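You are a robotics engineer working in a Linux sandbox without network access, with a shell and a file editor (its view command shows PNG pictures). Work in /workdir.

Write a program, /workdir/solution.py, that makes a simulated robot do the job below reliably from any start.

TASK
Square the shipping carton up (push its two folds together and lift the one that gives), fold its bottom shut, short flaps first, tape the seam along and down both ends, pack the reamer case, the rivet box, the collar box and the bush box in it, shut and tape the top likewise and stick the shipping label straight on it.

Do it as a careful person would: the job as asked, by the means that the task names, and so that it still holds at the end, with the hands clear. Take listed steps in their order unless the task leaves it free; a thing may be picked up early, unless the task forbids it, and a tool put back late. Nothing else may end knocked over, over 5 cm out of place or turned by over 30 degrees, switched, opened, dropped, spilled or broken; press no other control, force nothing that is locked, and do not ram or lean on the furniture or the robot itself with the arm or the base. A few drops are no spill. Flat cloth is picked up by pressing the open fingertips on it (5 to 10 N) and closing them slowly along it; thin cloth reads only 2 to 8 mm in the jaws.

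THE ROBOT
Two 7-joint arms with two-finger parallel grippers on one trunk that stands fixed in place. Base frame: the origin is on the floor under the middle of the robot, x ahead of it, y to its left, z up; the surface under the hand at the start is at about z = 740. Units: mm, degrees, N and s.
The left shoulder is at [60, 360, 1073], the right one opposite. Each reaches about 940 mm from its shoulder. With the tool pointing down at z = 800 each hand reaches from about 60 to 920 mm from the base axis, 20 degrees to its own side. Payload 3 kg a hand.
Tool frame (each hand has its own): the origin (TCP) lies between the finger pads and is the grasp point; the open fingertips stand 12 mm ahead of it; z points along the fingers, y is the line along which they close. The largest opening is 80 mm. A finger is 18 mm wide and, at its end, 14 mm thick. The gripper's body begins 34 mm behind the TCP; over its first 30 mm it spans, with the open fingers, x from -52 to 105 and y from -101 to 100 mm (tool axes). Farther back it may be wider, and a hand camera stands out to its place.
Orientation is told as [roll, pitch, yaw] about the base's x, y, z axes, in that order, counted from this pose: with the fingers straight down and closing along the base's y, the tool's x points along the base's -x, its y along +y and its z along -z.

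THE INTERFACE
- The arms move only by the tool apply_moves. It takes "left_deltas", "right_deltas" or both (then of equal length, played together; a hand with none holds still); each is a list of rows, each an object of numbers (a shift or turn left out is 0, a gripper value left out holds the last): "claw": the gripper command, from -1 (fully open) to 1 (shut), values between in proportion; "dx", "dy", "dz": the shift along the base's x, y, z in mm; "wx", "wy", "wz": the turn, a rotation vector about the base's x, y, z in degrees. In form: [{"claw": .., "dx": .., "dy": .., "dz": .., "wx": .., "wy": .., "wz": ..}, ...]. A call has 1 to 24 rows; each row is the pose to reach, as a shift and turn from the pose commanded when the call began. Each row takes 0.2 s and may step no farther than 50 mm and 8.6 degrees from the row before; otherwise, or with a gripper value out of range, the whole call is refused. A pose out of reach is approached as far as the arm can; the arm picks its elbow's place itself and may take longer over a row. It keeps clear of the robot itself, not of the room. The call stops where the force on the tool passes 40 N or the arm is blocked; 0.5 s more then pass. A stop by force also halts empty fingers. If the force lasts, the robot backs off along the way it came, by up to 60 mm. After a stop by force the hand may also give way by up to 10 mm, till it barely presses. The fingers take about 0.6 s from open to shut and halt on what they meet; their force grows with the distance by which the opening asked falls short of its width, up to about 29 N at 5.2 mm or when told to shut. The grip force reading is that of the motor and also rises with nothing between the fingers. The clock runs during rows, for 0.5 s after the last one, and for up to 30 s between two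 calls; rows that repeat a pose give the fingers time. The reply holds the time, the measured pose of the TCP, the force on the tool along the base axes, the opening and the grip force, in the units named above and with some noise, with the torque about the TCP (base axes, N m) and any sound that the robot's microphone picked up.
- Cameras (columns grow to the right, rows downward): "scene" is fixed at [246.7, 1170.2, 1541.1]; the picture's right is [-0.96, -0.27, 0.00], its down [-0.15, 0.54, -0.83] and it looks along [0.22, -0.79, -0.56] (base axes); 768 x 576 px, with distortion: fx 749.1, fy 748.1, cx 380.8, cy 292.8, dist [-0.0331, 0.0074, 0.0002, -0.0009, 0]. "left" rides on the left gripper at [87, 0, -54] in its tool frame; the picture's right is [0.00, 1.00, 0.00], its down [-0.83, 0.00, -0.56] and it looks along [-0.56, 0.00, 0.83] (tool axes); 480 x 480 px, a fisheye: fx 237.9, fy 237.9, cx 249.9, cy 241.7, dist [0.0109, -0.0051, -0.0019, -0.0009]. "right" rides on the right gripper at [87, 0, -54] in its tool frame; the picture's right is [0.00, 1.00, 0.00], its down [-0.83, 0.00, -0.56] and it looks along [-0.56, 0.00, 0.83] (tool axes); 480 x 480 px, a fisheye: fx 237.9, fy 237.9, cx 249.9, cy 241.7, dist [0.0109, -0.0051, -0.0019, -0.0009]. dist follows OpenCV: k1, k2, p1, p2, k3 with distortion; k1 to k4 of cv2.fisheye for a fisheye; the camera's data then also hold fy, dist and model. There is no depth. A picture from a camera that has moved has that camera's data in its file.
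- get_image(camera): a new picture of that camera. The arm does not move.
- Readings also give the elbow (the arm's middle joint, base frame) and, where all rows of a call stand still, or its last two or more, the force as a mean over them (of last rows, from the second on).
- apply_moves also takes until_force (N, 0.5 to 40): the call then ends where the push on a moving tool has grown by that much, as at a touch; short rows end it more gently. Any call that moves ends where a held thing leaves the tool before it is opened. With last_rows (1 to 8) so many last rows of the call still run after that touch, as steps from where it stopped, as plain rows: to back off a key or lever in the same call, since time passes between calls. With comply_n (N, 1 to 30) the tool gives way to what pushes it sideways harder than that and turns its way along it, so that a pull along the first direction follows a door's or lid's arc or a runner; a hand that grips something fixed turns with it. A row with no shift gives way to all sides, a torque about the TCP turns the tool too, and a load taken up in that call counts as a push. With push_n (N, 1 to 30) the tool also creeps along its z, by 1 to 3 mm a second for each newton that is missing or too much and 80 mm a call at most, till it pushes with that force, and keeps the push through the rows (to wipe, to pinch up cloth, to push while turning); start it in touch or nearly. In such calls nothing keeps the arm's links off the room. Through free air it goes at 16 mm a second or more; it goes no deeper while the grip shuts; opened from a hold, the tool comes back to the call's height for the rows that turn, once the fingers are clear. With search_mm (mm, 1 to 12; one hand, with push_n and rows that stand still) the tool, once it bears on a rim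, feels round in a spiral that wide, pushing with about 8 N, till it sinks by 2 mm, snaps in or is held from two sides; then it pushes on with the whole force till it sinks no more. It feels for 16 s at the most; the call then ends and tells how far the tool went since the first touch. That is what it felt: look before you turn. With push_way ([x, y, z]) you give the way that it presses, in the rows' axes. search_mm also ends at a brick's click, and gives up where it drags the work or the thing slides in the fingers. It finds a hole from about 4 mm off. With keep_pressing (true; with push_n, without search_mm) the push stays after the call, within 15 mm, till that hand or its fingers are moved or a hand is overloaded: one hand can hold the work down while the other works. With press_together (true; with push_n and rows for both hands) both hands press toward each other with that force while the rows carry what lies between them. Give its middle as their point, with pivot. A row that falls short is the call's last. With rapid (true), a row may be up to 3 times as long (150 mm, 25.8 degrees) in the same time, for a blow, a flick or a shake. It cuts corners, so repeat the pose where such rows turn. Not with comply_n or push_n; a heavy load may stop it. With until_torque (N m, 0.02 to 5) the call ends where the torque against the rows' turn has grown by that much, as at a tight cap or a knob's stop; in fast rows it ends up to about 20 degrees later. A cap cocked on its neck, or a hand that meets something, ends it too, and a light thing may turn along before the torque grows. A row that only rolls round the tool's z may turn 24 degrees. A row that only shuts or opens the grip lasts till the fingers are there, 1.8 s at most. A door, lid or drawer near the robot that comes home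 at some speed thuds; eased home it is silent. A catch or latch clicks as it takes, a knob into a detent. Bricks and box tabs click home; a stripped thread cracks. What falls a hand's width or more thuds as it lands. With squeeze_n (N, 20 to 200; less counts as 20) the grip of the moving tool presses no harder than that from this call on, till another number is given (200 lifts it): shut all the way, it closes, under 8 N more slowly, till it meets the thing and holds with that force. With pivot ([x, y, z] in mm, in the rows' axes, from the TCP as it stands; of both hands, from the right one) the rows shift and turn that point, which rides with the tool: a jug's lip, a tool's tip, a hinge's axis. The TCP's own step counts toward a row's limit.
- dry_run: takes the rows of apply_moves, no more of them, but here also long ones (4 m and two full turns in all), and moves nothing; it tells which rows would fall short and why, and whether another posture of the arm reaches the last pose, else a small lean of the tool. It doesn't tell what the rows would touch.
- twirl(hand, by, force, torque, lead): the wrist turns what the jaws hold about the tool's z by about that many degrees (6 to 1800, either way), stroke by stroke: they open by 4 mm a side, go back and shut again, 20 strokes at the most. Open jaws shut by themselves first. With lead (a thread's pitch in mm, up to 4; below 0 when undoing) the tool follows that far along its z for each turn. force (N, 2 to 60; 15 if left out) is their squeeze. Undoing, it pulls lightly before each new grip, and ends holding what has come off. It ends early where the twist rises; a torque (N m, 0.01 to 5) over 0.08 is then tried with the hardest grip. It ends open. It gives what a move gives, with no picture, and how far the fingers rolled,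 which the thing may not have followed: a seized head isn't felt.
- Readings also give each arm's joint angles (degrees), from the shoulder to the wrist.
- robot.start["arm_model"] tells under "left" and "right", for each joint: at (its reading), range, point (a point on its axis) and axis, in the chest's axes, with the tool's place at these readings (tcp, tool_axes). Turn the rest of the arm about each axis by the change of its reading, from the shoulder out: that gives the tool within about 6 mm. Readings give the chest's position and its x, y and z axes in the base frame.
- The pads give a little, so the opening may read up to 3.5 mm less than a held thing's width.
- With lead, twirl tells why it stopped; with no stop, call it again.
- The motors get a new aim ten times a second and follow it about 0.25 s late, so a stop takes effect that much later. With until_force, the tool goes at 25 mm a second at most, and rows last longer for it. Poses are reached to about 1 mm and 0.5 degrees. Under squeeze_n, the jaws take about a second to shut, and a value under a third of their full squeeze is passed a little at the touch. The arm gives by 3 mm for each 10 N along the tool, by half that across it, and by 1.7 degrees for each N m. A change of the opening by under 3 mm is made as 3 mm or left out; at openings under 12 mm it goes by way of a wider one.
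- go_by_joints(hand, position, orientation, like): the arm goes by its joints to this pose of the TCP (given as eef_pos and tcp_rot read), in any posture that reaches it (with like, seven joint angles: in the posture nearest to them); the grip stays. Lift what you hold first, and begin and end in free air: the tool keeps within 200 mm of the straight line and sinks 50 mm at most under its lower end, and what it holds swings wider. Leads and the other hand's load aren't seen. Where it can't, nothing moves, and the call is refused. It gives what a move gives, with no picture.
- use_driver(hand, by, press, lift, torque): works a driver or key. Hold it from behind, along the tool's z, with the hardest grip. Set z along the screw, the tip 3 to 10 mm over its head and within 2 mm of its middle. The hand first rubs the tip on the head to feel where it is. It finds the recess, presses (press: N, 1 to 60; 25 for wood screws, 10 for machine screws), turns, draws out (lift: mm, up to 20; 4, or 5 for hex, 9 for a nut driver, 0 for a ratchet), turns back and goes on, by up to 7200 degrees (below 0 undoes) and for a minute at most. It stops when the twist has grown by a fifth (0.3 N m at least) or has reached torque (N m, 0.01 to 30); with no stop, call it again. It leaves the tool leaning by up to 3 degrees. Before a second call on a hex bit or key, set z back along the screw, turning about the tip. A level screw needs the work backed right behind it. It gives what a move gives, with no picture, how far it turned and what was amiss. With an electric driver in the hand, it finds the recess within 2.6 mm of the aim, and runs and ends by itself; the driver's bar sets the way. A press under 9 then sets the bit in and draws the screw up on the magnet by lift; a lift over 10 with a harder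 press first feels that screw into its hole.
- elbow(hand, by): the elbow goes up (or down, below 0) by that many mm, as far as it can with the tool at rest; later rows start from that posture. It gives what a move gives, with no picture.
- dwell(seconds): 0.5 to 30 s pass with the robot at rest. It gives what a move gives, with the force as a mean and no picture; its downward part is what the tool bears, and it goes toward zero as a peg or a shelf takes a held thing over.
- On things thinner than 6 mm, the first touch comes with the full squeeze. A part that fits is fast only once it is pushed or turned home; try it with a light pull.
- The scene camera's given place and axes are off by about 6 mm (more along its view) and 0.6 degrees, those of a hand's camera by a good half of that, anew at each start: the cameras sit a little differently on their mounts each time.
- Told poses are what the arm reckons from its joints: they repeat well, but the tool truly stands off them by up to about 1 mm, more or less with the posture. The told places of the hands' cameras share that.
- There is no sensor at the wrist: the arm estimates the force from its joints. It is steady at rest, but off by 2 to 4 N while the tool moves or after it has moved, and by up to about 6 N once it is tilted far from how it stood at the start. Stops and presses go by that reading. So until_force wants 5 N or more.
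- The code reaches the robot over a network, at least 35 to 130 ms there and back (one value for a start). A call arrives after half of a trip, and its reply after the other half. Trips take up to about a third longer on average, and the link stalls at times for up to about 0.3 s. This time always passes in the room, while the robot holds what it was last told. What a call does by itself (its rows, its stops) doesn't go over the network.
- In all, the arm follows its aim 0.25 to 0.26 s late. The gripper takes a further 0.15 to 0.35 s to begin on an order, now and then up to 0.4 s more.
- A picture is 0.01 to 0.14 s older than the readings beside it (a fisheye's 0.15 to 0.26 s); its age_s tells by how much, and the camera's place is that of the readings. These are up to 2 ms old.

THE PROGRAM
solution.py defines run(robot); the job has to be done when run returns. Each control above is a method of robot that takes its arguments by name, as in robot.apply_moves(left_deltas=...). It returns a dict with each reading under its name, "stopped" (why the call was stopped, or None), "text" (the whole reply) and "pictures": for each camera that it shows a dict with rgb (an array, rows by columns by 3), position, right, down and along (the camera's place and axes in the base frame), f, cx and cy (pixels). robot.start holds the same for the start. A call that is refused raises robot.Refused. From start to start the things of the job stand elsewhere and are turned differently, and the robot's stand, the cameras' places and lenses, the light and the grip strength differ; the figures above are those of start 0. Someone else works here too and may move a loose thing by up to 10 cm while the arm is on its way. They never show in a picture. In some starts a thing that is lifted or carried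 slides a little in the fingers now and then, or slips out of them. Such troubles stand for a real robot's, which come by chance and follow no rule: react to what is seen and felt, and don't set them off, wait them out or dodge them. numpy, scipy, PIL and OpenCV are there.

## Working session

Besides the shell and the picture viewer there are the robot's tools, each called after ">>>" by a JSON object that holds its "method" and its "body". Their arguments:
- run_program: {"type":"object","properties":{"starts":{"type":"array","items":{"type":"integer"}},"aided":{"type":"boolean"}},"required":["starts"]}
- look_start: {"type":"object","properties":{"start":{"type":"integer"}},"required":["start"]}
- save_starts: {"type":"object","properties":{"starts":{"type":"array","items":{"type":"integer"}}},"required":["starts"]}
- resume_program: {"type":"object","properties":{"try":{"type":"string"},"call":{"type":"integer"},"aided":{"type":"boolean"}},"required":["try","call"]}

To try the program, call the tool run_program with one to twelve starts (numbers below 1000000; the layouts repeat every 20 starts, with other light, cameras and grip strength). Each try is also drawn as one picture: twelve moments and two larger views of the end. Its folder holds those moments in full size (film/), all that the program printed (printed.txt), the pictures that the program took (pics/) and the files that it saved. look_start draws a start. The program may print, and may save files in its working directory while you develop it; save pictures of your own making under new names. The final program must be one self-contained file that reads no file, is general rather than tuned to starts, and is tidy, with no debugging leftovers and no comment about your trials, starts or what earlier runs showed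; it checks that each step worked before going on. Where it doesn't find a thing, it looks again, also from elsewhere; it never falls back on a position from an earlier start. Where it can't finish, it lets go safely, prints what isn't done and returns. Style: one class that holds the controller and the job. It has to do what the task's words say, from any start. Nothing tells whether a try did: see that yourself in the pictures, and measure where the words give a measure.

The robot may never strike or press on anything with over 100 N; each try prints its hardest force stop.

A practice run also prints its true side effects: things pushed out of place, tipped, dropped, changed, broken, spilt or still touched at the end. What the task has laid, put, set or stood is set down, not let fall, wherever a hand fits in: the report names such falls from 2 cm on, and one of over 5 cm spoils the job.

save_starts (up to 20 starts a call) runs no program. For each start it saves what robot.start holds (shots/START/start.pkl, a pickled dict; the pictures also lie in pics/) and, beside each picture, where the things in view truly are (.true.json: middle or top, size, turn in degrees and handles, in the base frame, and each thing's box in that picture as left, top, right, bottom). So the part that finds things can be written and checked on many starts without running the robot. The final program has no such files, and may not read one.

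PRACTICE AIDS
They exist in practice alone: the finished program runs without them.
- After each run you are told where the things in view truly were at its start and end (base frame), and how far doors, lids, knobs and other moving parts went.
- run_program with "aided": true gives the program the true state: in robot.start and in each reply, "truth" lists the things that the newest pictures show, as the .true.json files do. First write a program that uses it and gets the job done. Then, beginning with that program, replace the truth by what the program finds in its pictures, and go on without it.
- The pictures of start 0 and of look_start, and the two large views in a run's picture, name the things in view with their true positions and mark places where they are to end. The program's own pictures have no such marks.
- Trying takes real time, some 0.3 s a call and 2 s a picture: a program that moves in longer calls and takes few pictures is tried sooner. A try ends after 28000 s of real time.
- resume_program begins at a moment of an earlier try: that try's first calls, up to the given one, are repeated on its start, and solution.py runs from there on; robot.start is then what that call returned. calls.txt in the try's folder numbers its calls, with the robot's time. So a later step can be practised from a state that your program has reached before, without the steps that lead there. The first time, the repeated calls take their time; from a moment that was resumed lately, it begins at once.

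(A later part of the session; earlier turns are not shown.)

```bash
cd /workdir/src; sed -n 1,470p p4_job.py
```

```text
    # ---------------------------------------------------------------- making room

    def footprint(self, name, pose=None):
        length, width, _ = self.sizes[name]
        pose = self.boxes[name] if pose is None else pose
        return rectangle(pose, -length / 2, length / 2, -width / 2, width / 2)

    def fixtures(self):
        """Outlines of what must stay where it is: gun, label feeder, and the leaflet with what it hides."""
        return [rectangle(self.gun, -62, 80, -14, 14), rectangle(self.gun, 77, 187, -30, 80),
                rectangle(self.gun, 187, 248, -46, 30), rectangle(self.label, -35, 86, -61, 61),
                place(self.leaflet, [(0, -215, 0), (300, -400, 0), (300, 400, 0), (0, 215, 0)])]

    def footprints(self, but):
        return [self.footprint(name) for name in self.boxes if name != but]

    def choose_spot(self):
        """Where the carton is worked on: clear of the fixtures, its near end within the gun's reach.

        Where the fixtures push it far to the left it stands at a slant, which spares the right wrist.
        """
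        for x in range(560, 400, -5):
            y = least = math.sqrt(248 ** 2 - (x - 365) ** 2) - 153
            while clearance(rim(rectangle(level(x, y, 0), -135, 135, -300, 110), 12), self.fixtures()[:4]) < 15:
                y += 5
            if clearance(rim(rectangle(level(x, y, 0), -135, 135, -260, 110)), self.fixtures()[4:]) > 25:
                break
        self.spot = np.array([max(x, self.near_edge + 130), y])
        self.slant = 9 * ramp(y - least, 30, 90) * ramp(-x, -550, -520)

    def home(self, height):
        return level(*self.spot, TABLE + height, self.slant)

    def slide_path(self, flat):
        """Poses of the flat carton on its way to the working spot, kept off the fixtures."""
        start, goal = flat @ shift(75, 0, 0), level(*self.spot, TABLE, -90) @ shift(75, 0, 0)

        def path(bulge):
            return [frame(math.sin(math.pi * share) ** 0.5 * bulge) @ blend(start, goal, share)
                    @ shift(-75, 0, 0) for share in np.linspace(0, 1, 13)]

        def merit(bulge):
            rims = [rim(rectangle(pose, -105, 255, -126, 126), 10) for pose in path(bulge)[1:]]
            return min(clearance(np.concatenate(rims), self.fixtures()), 20) - 0.05 * np.abs(bulge).sum()

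        return path(max((np.array([x, y, 0]) for x in range(-90, 1, 30) for y in (0, 30, 60)), key=merit))

    def swept(self):
        """Outlines of where the carton and the hands will be while it is slid, squared, turned and packed."""
        outlines = [outline for pose in (level(*self.spot, TABLE), self.home(0))
                    for outline in (rectangle(pose, -160, 160, -270, 100), place(pose, LEFT_HAND_SWEEP))]
        if self.foot is None:
            outlines += [rectangle(pose, -105, 255, -126, 126) for pose in self.slide_path(self.carton)]
        return outlines

    def reach(self, hand, poses):
        """How far the least convenient of some poses lies within the reach of an arm."""
        return min(min(250 - abs(self.stretch(hand, pose) - 545), 125 - abs(self.heading(hand, pose) + 45 * SIDE[hand]))
                   for pose in poses)

    def room(self, poses, opening, target, carton=None):
        """Least room between a hand in some poses and all things but its target."""
        fingers = rim(rectangle(shift(0, 0, 12), -10, 10, -opening / 2 - 14, opening / 2 + 14), 3)
        body = rim(np.array(HAND_BODY, float), 3)
        points = np.concatenate([place(pose, [*fingers, *body, *(body - 60 * Z)]) for pose in poses])
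        solids = [(self.footprint(name), self.sizes[name][2]) for name in self.boxes if name != target]
        solids += list(zip(self.fixtures(), (45, 58, 58, 76)))[3 * (target == "tape gun"):]
        solids.append((rectangle(self.label, -58, 0, -39, 39), 76))
        rooms = [clearance(points[points[:, 2] < TABLE + height + 4], [outline]) for outline, height in solids]
        x, y, z = place(np.linalg.inv(self.leaflet), points).T
        rooms.append(np.maximum(np.abs(y) - 217, 0.59 * z - 0.81 * x - 4).min())
        if self.foot or carton is not None:
            x, y, z = place(np.linalg.inv(self.carton if self.foot else carton), points).T
            flare = 58 * (self.flaps == SPREAD or not self.foot) * np.interp(z, (48, 95, 115, 125), (0, 1, 1, 0))
            rooms.append(np.max([np.abs(x) - 111, np.abs(y) - 80 - flare, z - 130], 0).min())
        return min(rooms)

    def in_the_way(self, name):
        return clearance(rim(self.footprint(name)), self.swept()) < 8 or self.best_grasp(name, True).room < 4

    def make_room(self):
        """Set the boxes aside that lie in the way or could not be taken for packing."""
        self.stand_by()
        views = self.look(*HANDS)
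        for name in self.boxes:
            self.find_box(name, views, good=0.25)
        for _ in range(12):
            blocking = [name for name in self.boxes if self.in_the_way(name)]
            if not blocking:
                return
            self.set_aside(min(blocking, key=lambda name: self.best_grasp(name, False).cost
                               - 0.2 * self.boxes[name][1, 3]))
        raise RuntimeError("the boxes could not be moved out of the way")

    def free_place(self, name):
        others, fixtures, swept, options = self.footprints(name), self.fixtures(), self.swept(), []
        for x, y, yaw in itertools.product(np.arange(self.near_edge + 50, 760, 15),
                                           np.arange(self.spot[1] + 130, self.left_edge - 30, 15), (0, 90)):
            pose = level(x, y, TABLE + self.sizes[name][2], yaw)
            edge = rim(self.footprint(name, pose), 4)
            room = min(clearance(edge, others) - 30, clearance(edge, fixtures) - 35,
                       edge[:, 0].min() - self.near_edge - 20, self.left_edge - edge[:, 1].max() - 20)
            if room > -20:
                cramped = max(0, 320 - math.hypot(x - 60, y - 360))
                remote = abs(y - self.left_edge) + abs(x - self.spot[0] - 50) / 4
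                options.append((min(room, 8) - 0.3 * cramped - 0.01 * remote, pose))
        for _, pose in sorted(options, key=lambda option: -option[0]):
            if clearance(rim(self.footprint(name, pose)), swept) > 15 and self.best_grasp(name, True, pose).room > 12:
                return pose
        raise RuntimeError(f"there is no free place for the {name}")

    # ---------------------------------------------------------------- handling the boxes, with the left hand

    def best_grasp(self, name, packing, box=None):
        """The best grasp on a box: shallow and at its set place for packing, else deep and anywhere.

        A grip names the size that the jaws span and how far toward the camera they take it.
        """
        box, size, depth = self.boxes[name] if box is None else box, self.sizes[name], 9 if packing else 18
        grips = [(1, offset) for offset in (0, -8, 8, -16, 16)] + [(0, 0)] * (size[0] <= 70)
        carton, options = self.home(53) if packing else None, []
        grips, pitches = ([PACKED[name][0]], [0]) if packing else (grips, (0, 18, 35))
        for (across, offset), way, pitch, lean in itertools.product(grips, (-1, 1), pitches, (0, -5, 5, -10, 10)):
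            point = way * offset, 0, 12 - depth + abs(lean) / 4
            upright = box @ turn(Z, 90 * (1 - across)) @ tool(point, -Z, way * X)
            pose, upright = upright @ turn(X, lean) @ turn(Y, pitch), upright @ turn(Y, pitch)
            opening = min(80, size[across] + 16)
            room = min(self.room(descent(pose), opening, name, carton), self.reach("left", descent(pose)))
            cost = (30 * max(0, 8 - room) + abs(self.heading("left", pose) + 40) / 4
                    + max(0, 320 - self.stretch("left", shift(0, 0, 90) @ pose))
                    + 2 * abs(lean) + pitch + 3 * abs(offset) * (not packing) + 50 * (1 - across))
            options.append(SimpleNamespace(cost=cost, room=room, upright=upright, pose=pose, opening=opening,
                                           span=size[across], depth=depth))
        return min(options, key=lambda option: option.cost)

    def carry(self, goal, **options):
        """Lead the left hand low over the boxes where its way is clear, else above everything."""
        start = self.aim["left"]
        for height in (0, 830, 900, 960, 1040):
            corners = [start] + self.route("left", goal, max(height, goal[2, 3]))
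            way = [blend(*pair, share) for pair in zip(corners[1:3], corners[2:4]) for share in np.linspace(0.1, 1, 10)]
            short = np.linalg.norm(goal[:2, 3] - start[:2, 3]) < 20 and apart(start, goal)[1] < 15
            if short or height and self.room(way + raised(way, -35), 80, self.load.get("left", [""])[0]) > 12:
                break
        self.travel(left=goal, height=max(height, goal[2, 3]), **options)

    def hover(self, name, packing):
        """Follow a box until it is seen where it was expected. Returns the grasp, if there is room for one."""
        self.park("right")
        moved = True
        for _ in range(6):
            before, grasp = self.boxes[name], self.best_grasp(name, packing)
            if grasp.room < 0 or not moved:
                return grasp if grasp.room >= 0 else None
            self.carry(shift(0, 0, 90) @ grasp.pose, opening=grasp.opening, hold=1)
            views = self.look("left")
            self.find_box(name, views)
            self.check_neighbours(name, views)
            moved = apart(before, self.boxes[name])[0] > 15
        raise RuntimeError(f"the {name} does not stay in one place")

    def pick(self, name, grasp):
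        """Grasp a box and lift it. Returns the tool's pose in the frame of the box's top."""
        clear = grasp.depth + 8 + max(0, 36 - self.sizes[name][2])
        self.carry(shift(0, 0, clear) @ grasp.pose, opening=grasp.opening, mm=25)
        require(not self.move(left=grasp.pose, mm=5, hold=1, until_force=10), f"the fingers missed the {name}")
        require(abs(self.grip("left", 0, 3) - grasp.span) < 5, f"the fingers did not close on the {name}")
        box, held = self.boxes[name], np.linalg.inv(self.boxes[name]) @ grasp.upright
        self.load["left"] = name, lambda: self.set_down(name, held, box)
        self.move(left=shift(0, 0, 45) @ grasp.pose, mm=15)
        require(self.opening("left") > grasp.span - 5, f"the {name} slipped out")
        return held

    def release(self, hand, extra):
        self.grip(hand, min(80, self.opening(hand) + extra))
        del self.load[hand]

    def set_down(self, name, held, box):
        pose = max((box @ turn(Z, half) @ held for half in (0, 180)),
                   key=lambda pose: min(8, self.room(descent(pose), self.opening("left") + 14, name),
                                        self.reach("left", descent(pose)))
                   - abs(self.heading("left", pose) + 40) / 120)
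        self.carry(shift(0, 0, 16) @ pose)
        self.move(left=shift(0, 0, -1) @ pose, mm=4, hold=1, until_force=8)
        self.release("left", 14)
        self.move(left=shift(0, 0, 90) @ pose, hold=1)
        self.boxes[name] = box

    def plan_drag(self, hand, name, top, outline, others, grasp_room):
        """Poses of a hand that draws a thing by its top to where grasp_room, given the shift, is larger."""
        options = []
        for angle, distance in itertools.product(range(0, 360, 20), (50, 90, 130)):
            way = rot(Z, angle) @ X
            poses = [leaning(way, 32, top + (10 + step) * way) for step in np.linspace(0, distance, 5)]
            edge = np.concatenate([rim(outline) + share * distance * way for share in (0.3, 0.65, 1)])
            room = min(10, self.room(poses + raised(poses, 15) + descent(poses[-1]), 20, name),
                       clearance(edge, others), self.reach(hand, poses + descent(poses[-1])),
                       edge[:, 0].min() - self.near_edge, self.left_edge - edge[:, 1].max())
            options.append((room, distance, frame(distance * way), poses))
        room, _, step, poses = max(sorted(options, key=lambda option: -option[0])[:16],
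                                   key=lambda option: 3 * option[0] - option[1] / 20 + min(grasp_room(option[2]), 25))
        require(room > -8, f"there is no room to get at the {name}")
        return step, poses

    def drag(self, hand, name, poses, push):
        self.one(hand, raised([poses[-1], poses[0]], 40), opening=20, mm=25)
        require(self.one(hand, shift(0, 0, -12) @ poses[0], mm=4, until_force=7), f"the fingers missed the {name}")
        self.one(hand, self.aim[hand], hold=3, push_n=push, push_way=[0, 0, -1])
        self.one(hand, frame(gap(poses[0], poses[-1])[0]) @ self.aim[hand], mm=10, push_n=push, push_way=[0, 0, -1])
        self.aim[hand] = self.pose(hand)
        self.one(hand, raised(poses[-1:], 20) + raised(poses[-1:], 150), opening=20, hold=1)

    def set_aside(self, name):
        """Carry a box to a free place or, if there is no room to grasp it, draw it into the open."""
        grasp, box = self.hover(name, False), self.boxes[name]
        if grasp:
            goal = self.free_place(name)
            self.set_down(name, self.pick(name, grasp), goal)
            self.find_box(name, self.look("left"))
            return
        others = self.footprints(name) + self.fixtures()
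        step, poses = self.plan_drag("left", name, box[:3, 3], self.footprint(name), others,
                                     lambda step: self.best_grasp(name, False, step @ box).room)
        self.carry(shift(0, 0, 150) @ poses[-1], opening=80, hold=1)
        self.find_box(name, self.look("left"), good=0.25)
        if apart(box, self.boxes[name])[0] < 12:
            self.drag("left", name, poses, 9)
            self.boxes[name] = step @ box

    # ---------------------------------------------------------------- squaring and turning

    def slide_flat(self):
        """Press the fingertips of both hands on the flat carton and slide it to the working spot."""
        def hands(pose, height):
            return [pose @ between @ tool(125 * outward + height * Z, -Z, outward) for outward in (-X, X)]

        for _ in range(8):
            before, between = self.carton, shift(75, 0, 0) @ turn(Z, wrap(-90 - yaw_of(self.carton)) / 2)
            self.travel(*hands(before, 160), height=900, opening=60, hold=1)
            self.find_flat(self.look(*HANDS), around(place(before, (75, 0, 0)), 120))
            path = self.slide_path(self.carton)
            far, angle = apart(path[0], path[-1])
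            if far < 10 and angle < 3:
                return
            if apart(before, self.carton)[0] > 20:
                if any(self.in_the_way(name) for name in self.boxes):
                    self.make_room()
                continue
            self.both([hands(self.carton, 45)])
            self.both([hands(self.carton, 24)], mm=5)
            self.both([hands(self.carton, 24)], hold=5, push_n=9)
            self.both([hands(pose, 24) for pose in path], mm=15, deg=5, hold=1, push_n=9)
            self.both([hands(path[-1], 80)], hold=1)
            self.aim = {hand: self.pose(hand) for hand in HANDS}
            self.carton = path[-1]
        raise RuntimeError("the flat carton could not be slid to the working spot")

    @staticmethod
    def on_folds(flat, angle, lift, pinch, lean_left=0.0, lean_right=0.0):
        """Both hands on the folds of a carton opened by angle, its front wall lifted by lift."""
        corner = np.array([105, 0, 3 * max(cos(lift), cos(angle - lift))])
        first = corner + 210 * np.array([-cos(lift), 0, sin(lift)])
        second = corner + 150 * np.array([cos(angle - lift), 0, sin(angle - lift)])
        inward = pinch * (second - first) / np.linalg.norm(second - first)
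        card_left = 3 * max(sin(lift + lean_left), sin(angle - lift - lean_left))
        card_right = 3 * max(sin(angle - lift + lean_right), sin(lift - lean_right))
        left = frame(first + inward, rot(Y, -lean_left)) @ tool((-9 - card_left, 0, 11), -Z, -X)
        right = frame(second - inward, rot(Y, lean_right)) @ tool(
            (9 + card_right, 0, 11 - 5 * min(1, angle / 30) * (angle > lift)), -Z, X)
        left[2, 3] = max(left[2, 3], 1.5 + 12 * cos(lean_left) + 9 * sin(lean_left))
        return flat @ left, flat @ right

    def square(self, overbend=134):
        """Push the folds together, lift the one that gives, and bend past square so that it stays."""
        if self.flat is not None and self.is_square():
            return
        self.make_room()
        self.slide_flat()
        flat = self.flat = self.carton

        def beside(off, height):
            return (flat @ tool((-105 - off, 0, height), -Z, -X), flat @ tool((255 + off, 0, height), -Z, X))

        def opened(angle, lift=None):
            if lift is None:
                lift = np.interp(angle, (22, 40, 60, 90, 110, 130, 150), (22, 28, 30, 39, 48, 62, 74))
            return self.on_folds(flat, angle, lift, 1.5, min(42, max(0, angle - lift - 47)), max(0, lift - 47))

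        self.stand_by(yaw=90, opening=60)
        self.both([beside(22, 150), beside(22, 30)])
        self.both([beside(22, 14)], mm=8)
        self.both([beside(9, 14)], mm=4)
        self.both([self.on_folds(flat, 0, 0, 11)], mm=2, hold=2)
        self.both([self.on_folds(flat, a, a, pinch) for a, pinch in ((3, 11), (7, 11), (14, 6), (22, 3))], mm=3)
        self.both([self.on_folds(flat, a, lift, 3) for a, lift in ((30, 26), (40, 28), (50, 29))], mm=8)
        self.both([opened(angle) for angle in np.linspace(60, overbend, 10)], mm=12, hold=1)
        self.call("dwell", seconds=20)
        self.both([opened(angle) for angle in np.linspace(overbend, 104, 6)]
                  + [opened(*pair) for pair in np.linspace((104, 45), (88, 4), 5)], mm=15, hold=1)
        outward = flat[:3, 0]
        self.move(right=frame(55 * outward - 5 * Z) @ self.aim["right"], mm=8)
        self.move(left=frame(-25 * outward) @ self.aim["left"], mm=6, hold=1)
        require(self.is_square(), "the carton did not stay square")

    def is_square(self):
        """Whether the carton stands squared where it lay flat."""
        self.carton, self.foot = self.flat @ shift(12, 0, 78) @ turn(X, 90), 126
        with contextlib.suppress(RuntimeError):
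            if abs(self.find_carton(OPEN).shear) < 11:
                return True
        self.carton, self.foot, self.flaps = self.flat, None, None
        return False

    def tip_over(self, start, half_width, across, grasp, goal, turning=90):
        """Pinch two walls, turn the carton about the line between the hands and set it down at goal.

        start has x from the left hand to the right one and z up; its -y side comes up.
        across holds the carton's reach from that line toward +y and toward -z.
        """
        up = rot(X, 0.39 * turning or -30 * (start[0, 3] < 450)) @ Z

        def hands(pose, off):
            pair = []
            for outward in (-X, X):
                z, x = -(outward + up) * sin(45), (outward - up) * sin(45)
                pair.append(pose @ tool(outward * (half_width + off) + (0, *grasp) - 12 * z + 9 * x, z, x))
            return pair

        path = []
        for share in np.linspace(0, 1, 16):
            angle = share * turning
            height = TABLE + across[0] * sin(angle) + across[1] * cos(angle) + 10
            where = start[:2, 3] + (goal - start[:2, 3]) * share
            yaw = self.slant - 90 + wrap(yaw_of(start) + 90 - self.slant) * (1 - share)
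            path.append(level(*where, height, yaw) @ turn(X, -angle))
        self.stand_by(yaw=90, opening=52)
        self.both([raised(hands(start, 45), 60), hands(start, 30)])
        self.both([hands(start, 10)], mm=10, hold=2)
        free = self.force("right") - self.force("left")
        for off in (-4, -6, -8):
            self.both([hands(start, off)], mm=2.5, hold=2)
            pinch = (self.force("right") - self.force("left") - free) @ start[:3, 0] / 2
            if pinch > 7:
                break
        require(pinch > 4, "the hands found no hold on the carton")
        self.both([hands(pose, off) for pose in path], mm=15, hold=1)
        landed = shift(0, 0, -9.5) @ path[-1]
        self.both([hands(landed, off)], mm=4, hold=1)
        self.both([hands(landed, 30)], mm=8)
        self.both([raised(hands(landed, 60), 50)])

    def put_right(self):
        """Lift the standing carton back to the working spot if it has come off it."""
        home = self.home(self.foot)
        far, angle = apart(self.carton, home)
        if far > 25 or angle > 8:
            self.tip_over(self.carton @ turn(Z, -90), 78, (108, self.foot), (0, 18), self.spot, 0)
            self.carton = home
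            self.find_carton(self.flaps)

    def stand_up(self):
        """Stand the tube on its top flaps."""
        self.tip_over(self.carton @ turn(X, -90), 108, (126, 78), (0, 25), self.spot)
        self.carton = self.home(self.foot) @ turn(Z, -90)
        self.find_carton(OPEN)

    def swing_round(self):
        """Turn the carton by a flap until its seam will point at the robot."""
        grasp, goal = tool((0, 76.5, 113), -Z, X), self.home(self.foot) @ turn(Z, 180)
        self.stand_by(yaw=90, opening=40)
        self.move(right=[self.carton @ shift(0, 0, 60) @ grasp, self.carton @ grasp])
        require(self.grip("right", 0, 4) < 6, "the fingers missed the flap")
        self.move(right=[blend(self.carton, goal, share) @ shift(0, 0, 1) @ grasp
                         for share in np.linspace(0, 1, 13)], mm=20, hold=1)
        self.grip("right", 30)
        self.move(right=goal @ shift(0, 0, 60) @ grasp)
        self.carton = goal @ turn(Z, 180)
        self.find_carton(OPEN)

    def lay_down(self):
        """First quarter turn, about the long walls' middles: the taped end goes toward the leaflet."""
        self.put_right()
        self.tip_over(self.carton @ turn(Z, -90), 78, (108, 126), (0, 15), self.spot + (20, 0))
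        self.carton = shift(20, 0, 0) @ self.home(108) @ turn(Y, 90)
        self.find_carton(CLOSED)

    def set_upright(self):
        """Second quarter turn: the taped end goes down."""
        self.tip_over(self.carton @ turn(Y, -90) @ turn(Z, -90), 78, (54, 108), (-25, 0), self.spot)
        self.carton, self.foot = self.home(53), 53
        self.find_carton(OPEN)

    # ---------------------------------------------------------------- folding

    def on_long_flap(self, outward, angle, reach, lean, off=0.0, inside=False):
        """Fingers on a long flap that is folded in by angle, reach from its hinge, off short of it."""
        hinge = 75 * outward + 51 * Z
        along, face = Z * cos(angle) - outward * sin(angle), outward * cos(angle) + Z * sin(angle)
        x, z = outward * cos(lean) - Z * sin(lean), -outward * sin(lean) - Z * cos(lean)
        if inside and angle + lean > 0:
            tip = hinge + 75 * along - off * x + (75 - reach) * z
        elif inside:
            tip = hinge + reach * along - off * face
        elif angle + lean < 90:
            tip = hinge + reach * along + (3 + off) * face + 18 * x
        else:
            tip = hinge + (reach - 18) * along + (3 + off) * face
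        return self.carton @ leaning(outward, lean, tip)

    def spread(self):
        """Bend both long flaps out, which makes room for the hands."""
        def hands(angle, off=0.0):
            return [self.on_long_flap(outward, angle, 55, 35, off, True) for outward in (Y, -Y)]

        self.put_right()
        self.stand_by(yaw=90, opening=60)
        self.both([raised(hands(0, -60), 70), raised(hands(0, 8), 35), hands(0, 8)])
        self.both([hands(angle) for angle in np.linspace(0, -90, 10)], hold=14)
        self.both([hands(angle) for angle in (-70, -50, -30)]
                  + [raised(hands(-30, -20), 50), raised(hands(-30, -80), 80)])
        require(self.find_carton(SPREAD).long_flaps.max() < -25, "the long flaps did not stay bent out")

    def fold_short_flaps(self):
        """Each hand takes one flap, so that their pushes cancel."""
        def hands(angle, off=0.0, height=0.0):
            reach = np.interp(angle, (0, 30, 55, 80), (60, 56, 40, 33))
            pair = []
            for end, outward in ((-X, Y), (X, -Y)):
                along, face = Z * cos(angle) - end * sin(angle), end * cos(angle) + Z * sin(angle)
                tip = (159 if angle <= 90 else 145) * end + (47 + height) * Z + reach * along + (3 + off) * face
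                pair.append(self.carton @ leaning(outward, 30, tip))
            return pair

        self.both([hands(0, 20, 75), hands(0, 12)], opening=80)
        self.both([hands(angle) for angle in (0, 8, 16, 24, 32, 42, 52, 62, 72, 81, 90, 100, 110)], mm=8, hold=10)
        self.both([hands(90), hands(70), hands(50), hands(50, 0, 70)])

    def fold_long_flaps(self):
        """The right hand keeps the short flaps down until the left long flap covers them."""
        def holder(height, y=-40):
            return self.carton @ leaning(-Y, 10, (0, y, height))

        def on(outward, angle, off=0.0):
            return self.on_long_flap(outward, angle, 62, 55, off)

        def approach(outward):
            return [shift(0, 0, 50) @ on(outward, -55, 45), on(outward, -55, 45), on(outward, -55, 8)]

        self.move(left=[shift(0, 130, 0) @ self.aim["left"], approach(Y)[0]])
        self.move(left=approach(Y)[1:], right=[holder(150), holder(105)])
        self.move(right=holder(42), mm=10, hold=1)
        self.move(left=[on(Y, angle) for angle in np.linspace(-50, 70, 13)], hold=1)
        self.move(right=[holder(95), holder(130, -130)] + approach(-Y))
        self.move(left=[on(Y, angle) for angle in (78, 86, 95)], hold=1)
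        self.move(right=[on(-Y, angle) for angle in np.linspace(-50, 95, 15)], hold=1)
        self.call("dwell", seconds=4)
        self.both([(on(Y, angle), on(-Y, angle)) for angle in (80, 65, 50, 35)] + [(on(Y, 35, 60), on(-Y, 35, 60))])

    def fold(self):
        self.stand_by(yaw=90)
        self.fold_short_flaps()
        self.fold_long_flaps()
        seen = self.find_carton(FOLDED)
        require(seen.long_flaps.min() > 25 and seen.short_flaps.min() > 50, "the flaps did not stay folded")

    # ---------------------------------------------------------------- taping

    def gun_pose(self, hold, x, y, z, lean):
        """Tool pose that puts the roller at x, y, z of the carton, the handle leaning toward the robot."""
        along = np.array([sin(lean), 0, -cos(lean)])
```

```bash
cd /workdir/src; sed -n 471,947p p4_job.py
```

```text
        return self.carton @ frame((x, y, z), np.stack([along, np.cross(-Y, along), -Y], 1)) @ hold

    @staticmethod
    def gun_grasp(gun, x, way, height=0.0, lean=0.0):
        return level(*gun[:3, 3], yaw_of(gun)) @ tool((x, 0, height + abs(lean) / 4), -Z, way * X) @ turn(X, lean)

    def gun_room(self, poses):
        return min(self.room(poses, 50, "tape gun"), self.reach("right", poses), 10)

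    def search_gun(self):
        """Look all round the carton for a gun that has fallen."""
        views, window = [], np.append(self.table()[:3], self.carton[1, 3] + 170)
        for outlooks in (GUN_OUTLOOKS, OUTLOOKS):
            views += [view for outlook in outlooks for view in self.look_over(*outlook)]
            gun, fit = locate_tilted_gun(views, window)
            if fit > 0.6:
                break
        require(fit > 0.45, "the tape gun cannot be found")
        self.gun = gun
        self.park("left")

    def hover_gun(self):
        """Follow the gun with the right hand until it is seen where it was expected. True if it lies flat."""
        searched = False
        for _ in range(6):
            before = self.gun
            if before[1, 3] > self.spot[1] - 300:
                self.park("left")
            poses = [self.gun_grasp(before, *grip, height) for height in (190, 270) for grip in ((88, -1), (40, 1))]
            above = max(poses, key=lambda pose: self.gun_room([pose]))
            self.travel(right=above, height=1040, opening=56, hold=1)
            views = self.look("right")
            gun, fit = locate_gun(views, around(before[:, 3], 120))
            label, label_fit = locate_label(views, around(self.label[:, 3], 120))
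            self.label = label if label_fit > 0.35 else self.label
            far, angle = apart(before, gun)
            if fit > 0.5 or fit > 0.3 and far < 20 and angle < 12:
                self.gun = gun
                if far < 25:
                    return True
            elif not searched:
                self.search_gun()
                searched = True
            else:
                return False
            if abs(self.gun[2, 2]) < 0.9:
                return False
        raise RuntimeError("the tape gun does not stay in one place")

    @staticmethod
    def gun_swing(gun, x, way, top):
        """Tool poses that raise the handle, held at x, by top degrees while the roller stays on the table."""
        return [level(*gun[:3, 3], yaw_of(gun))
                @ shift(236 - (236 - x) * cos(angle), 0, (247 - x) * sin(angle) + 29 * (cos(angle) - 1))
                @ turn(Y, -angle / 3 if top > 60 else angle / 2) @ tool((0, 0, 0), -Z, way * X)
                for angle in range(0, top + 1, 10)]

    def open_place(self, holds):
        """A place with room all round, where a gun is in reach by tool poses given in its frame, and by its end."""
        taken = self.fixtures()[3:] + self.footprints(None) + [rectangle(self.carton, -108, 108, -78, 78)]
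        holds = holds + self.gun_swing(np.eye(4), -42, -1, 90)[::9]

        def merit(gun):
            edge = rim(rectangle(gun, -100, 250, -85, 85))
            return min(clearance(edge, taken), self.reach("right", [gun @ hold for hold in holds]) - 30,
                       *(edge[:, :2].min(0) - (self.near_edge, self.gun_home[1, 3] - 150)))

        spots = itertools.product(range(350, 701, 50), range(-500, -149, 50))
        return max((level(*spot, TABLE + 29, yaw) for spot in spots for yaw in range(-180, 180, 30)), key=merit)

    def grasp_gun(self, pose, put_down, width=22):
        self.travel(right=shift(0, 0, 60) @ pose, height=950, opening=min(80, width + 28))
        self.move(right=pose, mm=5, hold=1, until_force=10)
        require(self.aim["right"][2, 3] < pose[2, 3] + 6, "the fingers missed the tape gun")
        require(abs(self.grip("right", 0, 4) - width) < 0.14 * width + 25 * abs(pose[2, 1]),
                "the fingers did not close on the tape gun")
        self.load["right"] = "tape gun", put_down

    def gun_lift(self):
        """How far a fallen gun must be lifted to clear all on its way."""
        return 100 if self.gun[1, 3] < self.carton[1, 3] - 150 else self.foot + 135

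    def release_gun(self, pose, gun):
        self.move(right=shift(0, 0, -1) @ pose, mm=4, hold=1, until_force=12)
        self.release("right", 34)
        self.move(right=shift(0, 0, 150) @ pose)
        self.gun = gun

    def shift_gun(self, x, way, top, lean):
        """Carry a fallen gun to its place, or into the open if it cannot be held there as for taping.

        Held far from the roll it pivots in the fingers; hung upright, it can be laid on its other side.
        """
        holds, height = self.gun_swing(np.eye(4), x, way if top < 90 else -way, top), self.gun_lift()
        goal = self.gun_home
        if (x, way) != (GUN_GRIP, -1):
            goal = self.open_place([holds[0], holds[-1], shift(0, 0, height) @ holds[-1]])
        up, down = self.gun_swing(self.gun, x, way, top), [goal @ hold for hold in holds]

        def put_down():
            above = shift(0, 0, height) @ down[-1]
            if top:
                self.move(right=frame(above[:3, 3], self.aim["right"][:3, :3]))
            self.travel(right=above, height=0, mm=40, deg=8)
            self.move(right=down[:0:-1] if top else raised(down, 15), mm=25)
            self.release_gun(down[0], goal)

        self.grasp_gun(self.gun_grasp(self.gun, x, way, lean=lean), put_down)
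        self.move(right=up[1:] + raised(up[-1:], 30) + raised(up[-1:], height), mm=25)
        put_down()

    def tip_gun(self, pose, way):
        """Carry a gun that stands on the rim of its roll into the open, and tip it on to its side plate."""
        hold, height = shift(GUN_ROLL[0], 0, 30) @ turn(X, 45) @ tool((0, 0, 35), -Z, way * X), self.gun_lift()
        goal = self.open_place([hold, shift(0, 0, height + 30) @ hold])
        down = goal @ hold

        def put_down():
            self.travel(right=shift(0, 0, height + 30) @ down, height=0, mm=40, deg=8)
            self.move(right=shift(0, 0, 60) @ down, mm=25)
            self.move(right=shift(0, 0, -5) @ down, mm=5, until_force=7)
            self.release("right", 30)
            self.move(right=[self.aim["right"] @ shift(0, 0, -70), shift(0, 0, 170) @ down], mm=10)
            self.gun = goal

        self.grasp_gun(pose, put_down, 54)
        self.move(right=[pose @ shift(0, 0, -40), shift(0, 0, height) @ pose @ shift(0, 0, -40)], mm=25)
        put_down()

    def best_gun_grip(self, gun):
        """The room round the best grip on a fallen gun, and the way to move it with that grip."""
        options = []
        if abs(gun[2, 2]) < 0.6:
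            middle = level(*place(gun, GUN_ROLL), math.degrees(math.atan2(-gun[0, 2], gun[1, 2])))
            slope = np.clip(math.degrees(math.atan(-gun[2, 0] / (gun[:3, 0] @ middle[:3, 0]))), -40, 40)
            for way, pitch in itertools.product((-1, 1), (slope, slope - 15, slope + 15)):
                pose = middle @ turn(Y, pitch) @ tool((0, 0, 35), -Z, way * X)
                room = self.gun_room(descent(pose))
                options.append((min(room, 6) - abs(pitch) / 20, room, functools.partial(self.tip_gun, pose, way)))
        else:
            places = ((-42, 90), (25, 30)) if gun[2, 2] < 0 else ((GUN_GRIP, 0), (25, 30), (-42, 40))
            for (rank, (x, top)), way, lean in itertools.product(enumerate(places), (-1, 1), (0, -8, 8, -16, 16)):
                room = self.gun_room(descent(self.gun_grasp(gun, x, way, lean=lean)))
                options.append((min(room, 6) - rank - abs(lean) / 8, room,
                                functools.partial(self.shift_gun, x, way, top, lean)))
        return max(options, key=lambda option: option[0])[1:]

    def drag_gun(self):
        top = place(self.gun, GUN_ROLL) + np.interp(abs(self.gun[2, 2]), (0.6, 1), (55, 32)) * Z
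        others = [self.fixtures()[3], rectangle(self.leaflet, 10, 200, -215, 215),
                  rectangle(self.carton, -80, 80, -50, 50)]
        step, poses = self.plan_drag("right", "tape gun", top, place(self.gun, GUN_OUTLINE), others,
                                     lambda step: self.best_gun_grip(step @ self.gun)[0])
        self.travel(right=shift(0, 0, 100) @ poses[-1], height=1040, opening=20)
        self.drag("right", "tape gun", poses, 20)
        self.gun = step @ self.gun

    def stow_gun(self):
        """See that the gun lies in its place. If it has fallen, fetch it; if it is upside down, hang it over."""
        for count in range(9):
            flat = self.hover_gun()
            far, angle = apart(self.gun, self.gun_home)
            if flat and far < 30 and angle < 15:
                self.gun_out = False
                return
            room, fetch = self.best_gun_grip(self.gun)
            if (flat or abs(self.gun[2, 2]) < 0.6) and room > (0 if count < 4 else -10):
                fetch()
            else:
                self.drag_gun()
        raise RuntimeError("the tape gun could not be put back")

    def beside_carton(self, hold=GUN_HOLD):
        """Tool pose that holds the gun upright beside the carton, its roller on the table."""
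        return self.gun_pose(hold, 0, -160, 11 - self.foot, 10)

    def gun_way(self, gun, x):
        """Tool poses that swing the gun, held at x, from lying to beside the carton, low over all below."""
        held = tool((x, 0, 0), -Z, -X)
        lying, upright = gun @ held, self.beside_carton() @ shift(GUN_GRIP - x, 0, 0)
        shape = np.concatenate([rim(GUN_OUTLINE + height * Z, 4) for height in (-29, 29)])
        way = [shift(0, 0, 14) @ lying]
        for share in np.linspace(0, 1, 18):
            pose = frame(blend(lying, upright, share ** 2)[:3, 3], blend(lying, upright, share)[:3, :3])
            points = place(pose @ np.linalg.inv(held), shape)
            off_feeder = (np.abs(place(np.linalg.inv(self.label), points)[:, :2] - (15, 0)) - (72, 61)).max(1)
            floor = TABLE + 14 + 78 * ramp(-off_feeder, -30, -10)
            way.append(shift(0, 0, (floor - points[:, 2]).max()) @ pose)
        return way

    def gun_grip(self):
        return held_at(*self.look("right"), self.pose("right"))

    def return_gun(self, x=GUN_GRIP):
        """Swing the gun, held at x, back into its place, or into the open if it has slid far in the fingers."""
        x = min(x, self.gun_grip()[0])
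        goal = self.gun_home if x > 30 else self.open_place([tool((x, 0, 0), -Z, -X)])
        way = self.gun_way(goal, x)
        at_carton = self.aim["right"][1, 3] > way[-1][1, 3] + 40
        self.travel(right=way[-1], height=at_carton * (way[-1][2, 3] + self.foot + 110))
        self.move(right=way[::-1], mm=45, deg=8.4)
        self.release_gun(shift(0, 0, -14) @ way[0], goal)

    def gun_droop(self, lying):
        """How the gun has pivoted in the fingers, given how far its handle was from the camera as it lay."""
        x, distance = self.gun_grip()
        require(x == GUN_GRIP, "the tape gun has slid in the fingers")
        return turn(Y, np.clip(0.57 * (distance - lying), -15, 8))

    def feel_roller(self, touching):
        """Lower the roller to where it should touch. Returns how much farther than reckoned it stands out."""
        self.move(right=shift(0, 0, 9) @ touching, mm=20, hold=2)
        free = self.force("right")[2]
        require(self.move(right=shift(0, 0, -12) @ touching, mm=1, until_force=6), "the tape gun has slipped")
        self.call("dwell", seconds=0.5)
        return self.pose("right")[2, 3] - touching[2, 3] + 0.05 * (self.force("right")[2] - free)

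    def run_tape(self, lying):
        """Up the far wall, along the seam, down the near wall, and tilt the gun to cut.

        A weak grip presses the roller on the far wall only if the hand twists and wedges the handle,
        which then creeps out of the fingers. Returns where along its handle the gun is held in the end.
        """
        droop, twist = self.gun_droop(lying), np.clip(1.6 * (31 - self.now["right_grip_force"]), 0, 21)
        hold = shift(-self.feel_roller(self.beside_carton(GUN_HOLD @ droop)), 0, 0) @ GUN_HOLD

        def gun(x, z, lean, y=0.0):
            return self.gun_pose(hold @ droop, x, y, z, lean)

        def on_far_wall(z, angle):
            pose = gun(103, z, 6)
            return frame(pose[:3, 3], rot(self.carton[:3, 1], angle) @ pose[:3, :3])

        def on_both_flaps(height):
            return self.carton @ leaning(-X, 10, (-72, 0, height))

        def on_left_flap(height, y=55):
            return self.carton @ leaning(Y, 50, (0, y, height))

        self.move(left=[on_both_flaps(170), on_both_flaps(110)], opening=60)
        self.move(left=on_both_flaps(58), mm=10)
        self.move(left=on_both_flaps(47), mm=2, hold=1)
        self.move(right=[gun(30, 40 - self.foot, 10, -160), gun(136, 6, 6, -130), gun(132, 6, 6)], hold=1)
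        droop = self.gun_droop(lying)
        self.move(right=[on_far_wall(6, 0), on_far_wall(6 + twist / 4, twist)], mm=4, deg=4, hold=2)
        self.move(right=on_far_wall(46 + twist / 4, twist), mm=4, hold=1)
        hold = shift(-twist / 2, 0, 0) @ hold
        self.move(right=[on_far_wall(46, 0), gun(106, 54, 6), gun(108, 60, 6), gun(108, 68, 8)], mm=3, deg=4)
        hold = shift(-self.feel_roller(gun(102, 62.5, 10)), 0, 0) @ hold
        self.move(left=on_both_flaps(47), mm=3)
        self.move(right=gun(62, 61, 10), mm=7)
        self.move(left=[on_both_flaps(90), on_left_flap(110, 70), on_left_flap(70)])
        self.move(left=on_left_flap(45), opening=80, mm=5, hold=1)
        self.move(right=[gun(0, 58.5, 25), gun(-60, 56.5, 38), gun(-104, 56, 42)], mm=10)
        self.move(right=[gun(-112, 66, 48), gun(-118, 64, 58), gun(-122, 58, 70), gun(-122, 44, 80)],
                  mm=5, deg=6, hold=2)
        free = self.force("right")
        for deeper in (0, 2.5, 2.5):
            hold = shift(deeper, 0, 0) @ hold
            self.move(right=gun(-113, 44, 80), mm=2, hold=2)
            if (free - self.force("right")) @ self.carton[:3, 0] > 5:
                break
        self.move(right=gun(-113, 0, 80), mm=4, hold=1)
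        self.move(right=[gun(-119, 0, 70), gun(-118, 0, 55)], deg=6)
        self.sounds = ""
        for lean in (46, 39, 32):
            if "snap" not in self.sounds:
                self.move(right=gun(-117, 0, lean), deg=4, hold=1)
        self.move(right=[gun(-150, 0, 40), gun(-150, 110, 25)], mm=25)
        self.raise_elbow("right")
        self.move(left=[on_left_flap(90), on_left_flap(170, 160)],
                  right=[gun(-100, 120, 15, -40), gun(-20, 105, 10, -160)])
        self.raise_elbow("right")
        return 236 + hold[0, 3]

    def is_taped(self):
        seen = self.find_carton(CLOSED)
        return seen.long_flaps.min() > 62 and taped_share(seen.views, self.carton) > 0.6

    def tape(self):
        if self.gun_out:
            if self.is_taped():
                return
            self.stand_by(yaw=50)
            self.stow_gun()
            self.find_carton(FOLDED)
        self.put_right()
        self.stand_by(yaw=50)
        require(self.hover_gun(), "the tape gun does not lie flat")
        if self.gun_home is None or apart(self.gun, self.gun_home)[0] > 35:
            self.gun_home = self.gun
        self.gun_out = True
        self.grasp_gun(self.gun_grasp(self.gun, GUN_GRIP, -1), self.return_gun)
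        _, lying = self.gun_grip()
        self.move(right=self.gun_way(self.gun, GUN_GRIP), mm=45, deg=8.4)
        self.return_gun(self.run_tape(lying))
        require(self.is_taped(), "the tape does not run along the seam and down both ends")

    # ---------------------------------------------------------------- packing

    def bring_over(self, over):
        """Carry a box low to the carton's left side, then over the long flap to between the short ones."""
        beside = frame(place(self.carton, (0, 250, 165)), over[:3, :3])
        self.carry(shift(0, 0, -95) @ beside)
        self.move(left=[beside, beside, over, over, shift(0, 0, -25) @ over, shift(0, 0, -55) @ over])

    def pack(self, name):
        """Lower a box into the carton, the hand's body between the short flaps or over the long ones."""
        _, point, camera, pitch = PACKED[name]
        over = self.carton @ tool((*point[:2], 165), -Z, camera) @ turn(Y, pitch)
        self.park("right")
        if name in self.tumbled:
            self.travel(left=over, opening=80, hold=1)
            if seen_inside(*self.look("left"), self.carton, name) > 200:
                del self.boxes[name]
                return
            self.find_box(name, self.look_over(*OUTLOOKS[1]), self.table())
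        for _ in range(5):
            grasp = self.hover(name, True)
            if grasp:
                break
            self.set_aside(name)
        require(grasp, f"there is no room to grasp the {name}")
        self.pick(name, grasp)
        pose = shift(0, 0, point[2] - 165 + self.sizes[name][2] - BOXES[name][2]) @ over
        self.bring_over(over)
        self.move(left=pose, mm=5, hold=1, until_force=12)
        require(self.aim["left"][2, 3] < pose[2, 3] + 12, f"the {name} does not go into the carton")
        self.release("left", 8)
        self.tumbled.add(name)
        self.move(left=over, mm=20, hold=1)
        pose, _, _, fit = locate_carton(self.look("left"), self.carton, -self.foot, SPREAD, 15)
        if fit < 0.3 or apart(pose, self.carton)[0] > 3 or len(self.boxes) == 1:
            self.find_carton(SPREAD)
        del self.boxes[name]

    # ---------------------------------------------------------------- labelling

    @staticmethod
    def at_edge(origin, pitch, x, z):
        """Tool that points along x of a frame and down by pitch, one finger over the other."""
        along = np.array([cos(pitch), 0, -sin(pitch)])
        return origin @ tool(np.array([x, 0, z]) - 12 * along, along, -Y)

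    def take_label(self):
        """Pinch the end of the label that stands out from the feeder and peel it off."""
        def at(x, z):
            return self.at_edge(self.label, 57, x, z)

        for _ in range(5):
            before = self.label
            self.travel(right=self.label @ tool((-30, 0, 140), -Z, -X), opening=40, hold=1)
            self.find_label(self.look("right"), around(before[:, 3], 120))
            if apart(before, self.label)[0] < 25:
                break
        self.go_by_joints("right", at(-55, 130), ELBOW_OUT)
        self.move(right=at(-55, 3), mm=20)
        self.move(right=at(-31, 3), mm=4, until_force=10)
        self.move(right=at(-27, 15.5), mm=3, hold=1)
        for opening in (28, 20, 12, 0):
            self.grip("right", opening, 3)
        self.move(right=[at(-26, 33), at(-12, 72), at(-8, 130)], mm=6, hold=1)
        _, still_there = locate_label(self.look("right"), around(self.label[:, 3], 20))
        require(still_there < 0.3, "the label stayed on its feeder")

    def label_place(self):
        return self.carton @ shift(0, 36.5, 52)

    def on_label(self, x, height):
        return self.label_place() @ leaning(rot(Z, 45) @ X, 35, (x, 0, height))

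    def lay_label(self):
        """Lay the label's free end down until it lies straight, and pin it while the fingers let go."""
        aim = self.label_place()
        for again in (True, True, True, False):
            way = [self.at_edge(aim, *step) for step in ((35, -21, 110), (35, -19, 70), (38, -25, 50), (48, -29, 34))]
            self.travel(right=way[0], height=0, hold=2)
            self.move(right=way[1:], mm=5, hold=2)
            self.move(right=self.at_edge(aim, 50, -30, 12), mm=1.5, until_force=5)
            seen, fit = locate_label_end(*self.look("right"), self.label_place())
            far, angle = apart(seen, self.label_place())
            if not again or fit < 0.45 or far < 6 and angle < 1.6:
                break
            self.move(right=way[::-1], mm=8)
            aim = self.label_place() @ np.linalg.inv(seen) @ aim
        self.travel(left=self.on_label(38, 14) @ shift(0, 0, -90), opening=20)
        self.move(left=self.on_label(38, 14), mm=15)
        self.move(left=self.on_label(38, -8), mm=3, until_force=7)
        self.move(left=shift(0, 0, -4) @ self.aim["left"], hold=2)
        self.move(right=shift(0, 0, 4) @ self.aim["right"], opening=12, hold=3)
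        self.move(right=self.at_edge(aim, 50, -60, 30), mm=3)
        self.move(right=self.at_edge(aim, 50, -110, 100), mm=15)
        self.stand_by(["right"], yaw=50)

    def press_label(self):
        self.travel(left=self.on_label(38, 15), height=900, opening=20)
        for x in (38, 0, -36):
            self.move(left=self.on_label(x, 15))
            self.move(left=self.on_label(x, -8), mm=3, until_force=8)
            self.move(left=self.on_label(x, 15))
        self.travel(left=self.label_place() @ tool((0, 0, 140), -Z, Y), height=0, opening=80, hold=1)
        seen, fit = locate_label(self.look("left"), around(self.carton[:, 3], 80), 106, 0)
        require(fit > 0.35 and abs(wrap(yaw_of(seen) - yaw_of(self.carton), 180)) < 6,
                "the label does not lie straight on the carton")

    def stick_label(self):
        self.stand_by(yaw=50)
        self.take_label()
        self.lay_label()

    # ---------------------------------------------------------------- the job

    def lower(self, hand):
        """Lower what a hand holds until it touches down, wherever that is."""
        self.one(hand, shift(0, 0, TABLE + 15 - self.aim[hand][2, 3]) @ self.aim[hand], mm=5, until_force=8)

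    def let_go(self):
        """After a mishap: put down what is still held, open the hands and draw them clear."""
        self.call("dwell", seconds=0.5)
        for hand, (name, put_down) in list(self.load.items()):
            for way_down in (put_down, put_down, functools.partial(self.lower, hand)):
                    if hand in self.load and self.opening(hand) > 10:
                        self.raise_elbow(hand)
                        self.one(hand, shift(0, 0, max(0, 1000 - self.aim[hand][2, 3])) @ self.aim[hand], mm=20)
                        way_down()
            if self.load.pop(hand, None):
                self.tumbled.add(name)
        for hand in HANDS:
            with contextlib.suppress(RuntimeError, self.robot.Refused):
                self.grip(hand, min(80, self.opening(hand) + 20))
                self.one(hand, self.aim[hand] @ shift(0, 0, -50 * (self.aim[hand][2, 3] < 1020)), mm=15)
        for hand in HANDS:
            with contextlib.suppress(RuntimeError, self.robot.Refused):
                self.travel(**{hand: self.aside(hand, 50)}, height=1040)
            with contextlib.suppress(RuntimeError, self.robot.Refused):
                if self.aim[hand][2, 3] > 850:
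                    self.go_by_joints(hand, self.aside(hand, 50), ELBOW_UP)

    def attempt(self, step, tries=6):
        """Run a step; after a mishap let go, see how the carton stands and try again."""
        before = self.carton, self.foot, self.flaps
        for count in range(1, tries + 1):
            try:
                if count > 1:
                    self.carton, self.foot, self.flaps = before
                    if self.foot:
                        self.find_carton(self.flaps)
                return step()
            except Exception as trouble:
                print(f"Trouble: {trouble}")
                self.let_go()
                if count == tries:
                    raise

    def plan(self):
        return [
            ("square the carton up", [self.survey, self.square]),
            ("fold the bottom shut", [self.stand_up, self.swing_round, self.spread, self.fold]),
            ("tape the bottom", [self.tape, self.stow_gun]),
            ("turn the carton over", [self.lay_down, self.set_upright, self.spread]),
            *((f"pack the {name}", [functools.partial(self.pack, name)]) for name in PACKED),
            ("shut the top", [self.fold]),
            ("tape the top", [self.tape, self.stow_gun]),
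            ("stick the label on", [self.stick_label, self.press_label, self.stand_by]),
        ]

    def work(self):
        plan = self.plan()
        for index, (_, steps) in enumerate(plan):
            try:
                for step in steps:
                    self.attempt(step)
            except Exception:
                print("Not done: " + "; ".join(task for task, _ in plan[index:]))
                return
        print("The carton is packed, taped and labelled.")
```

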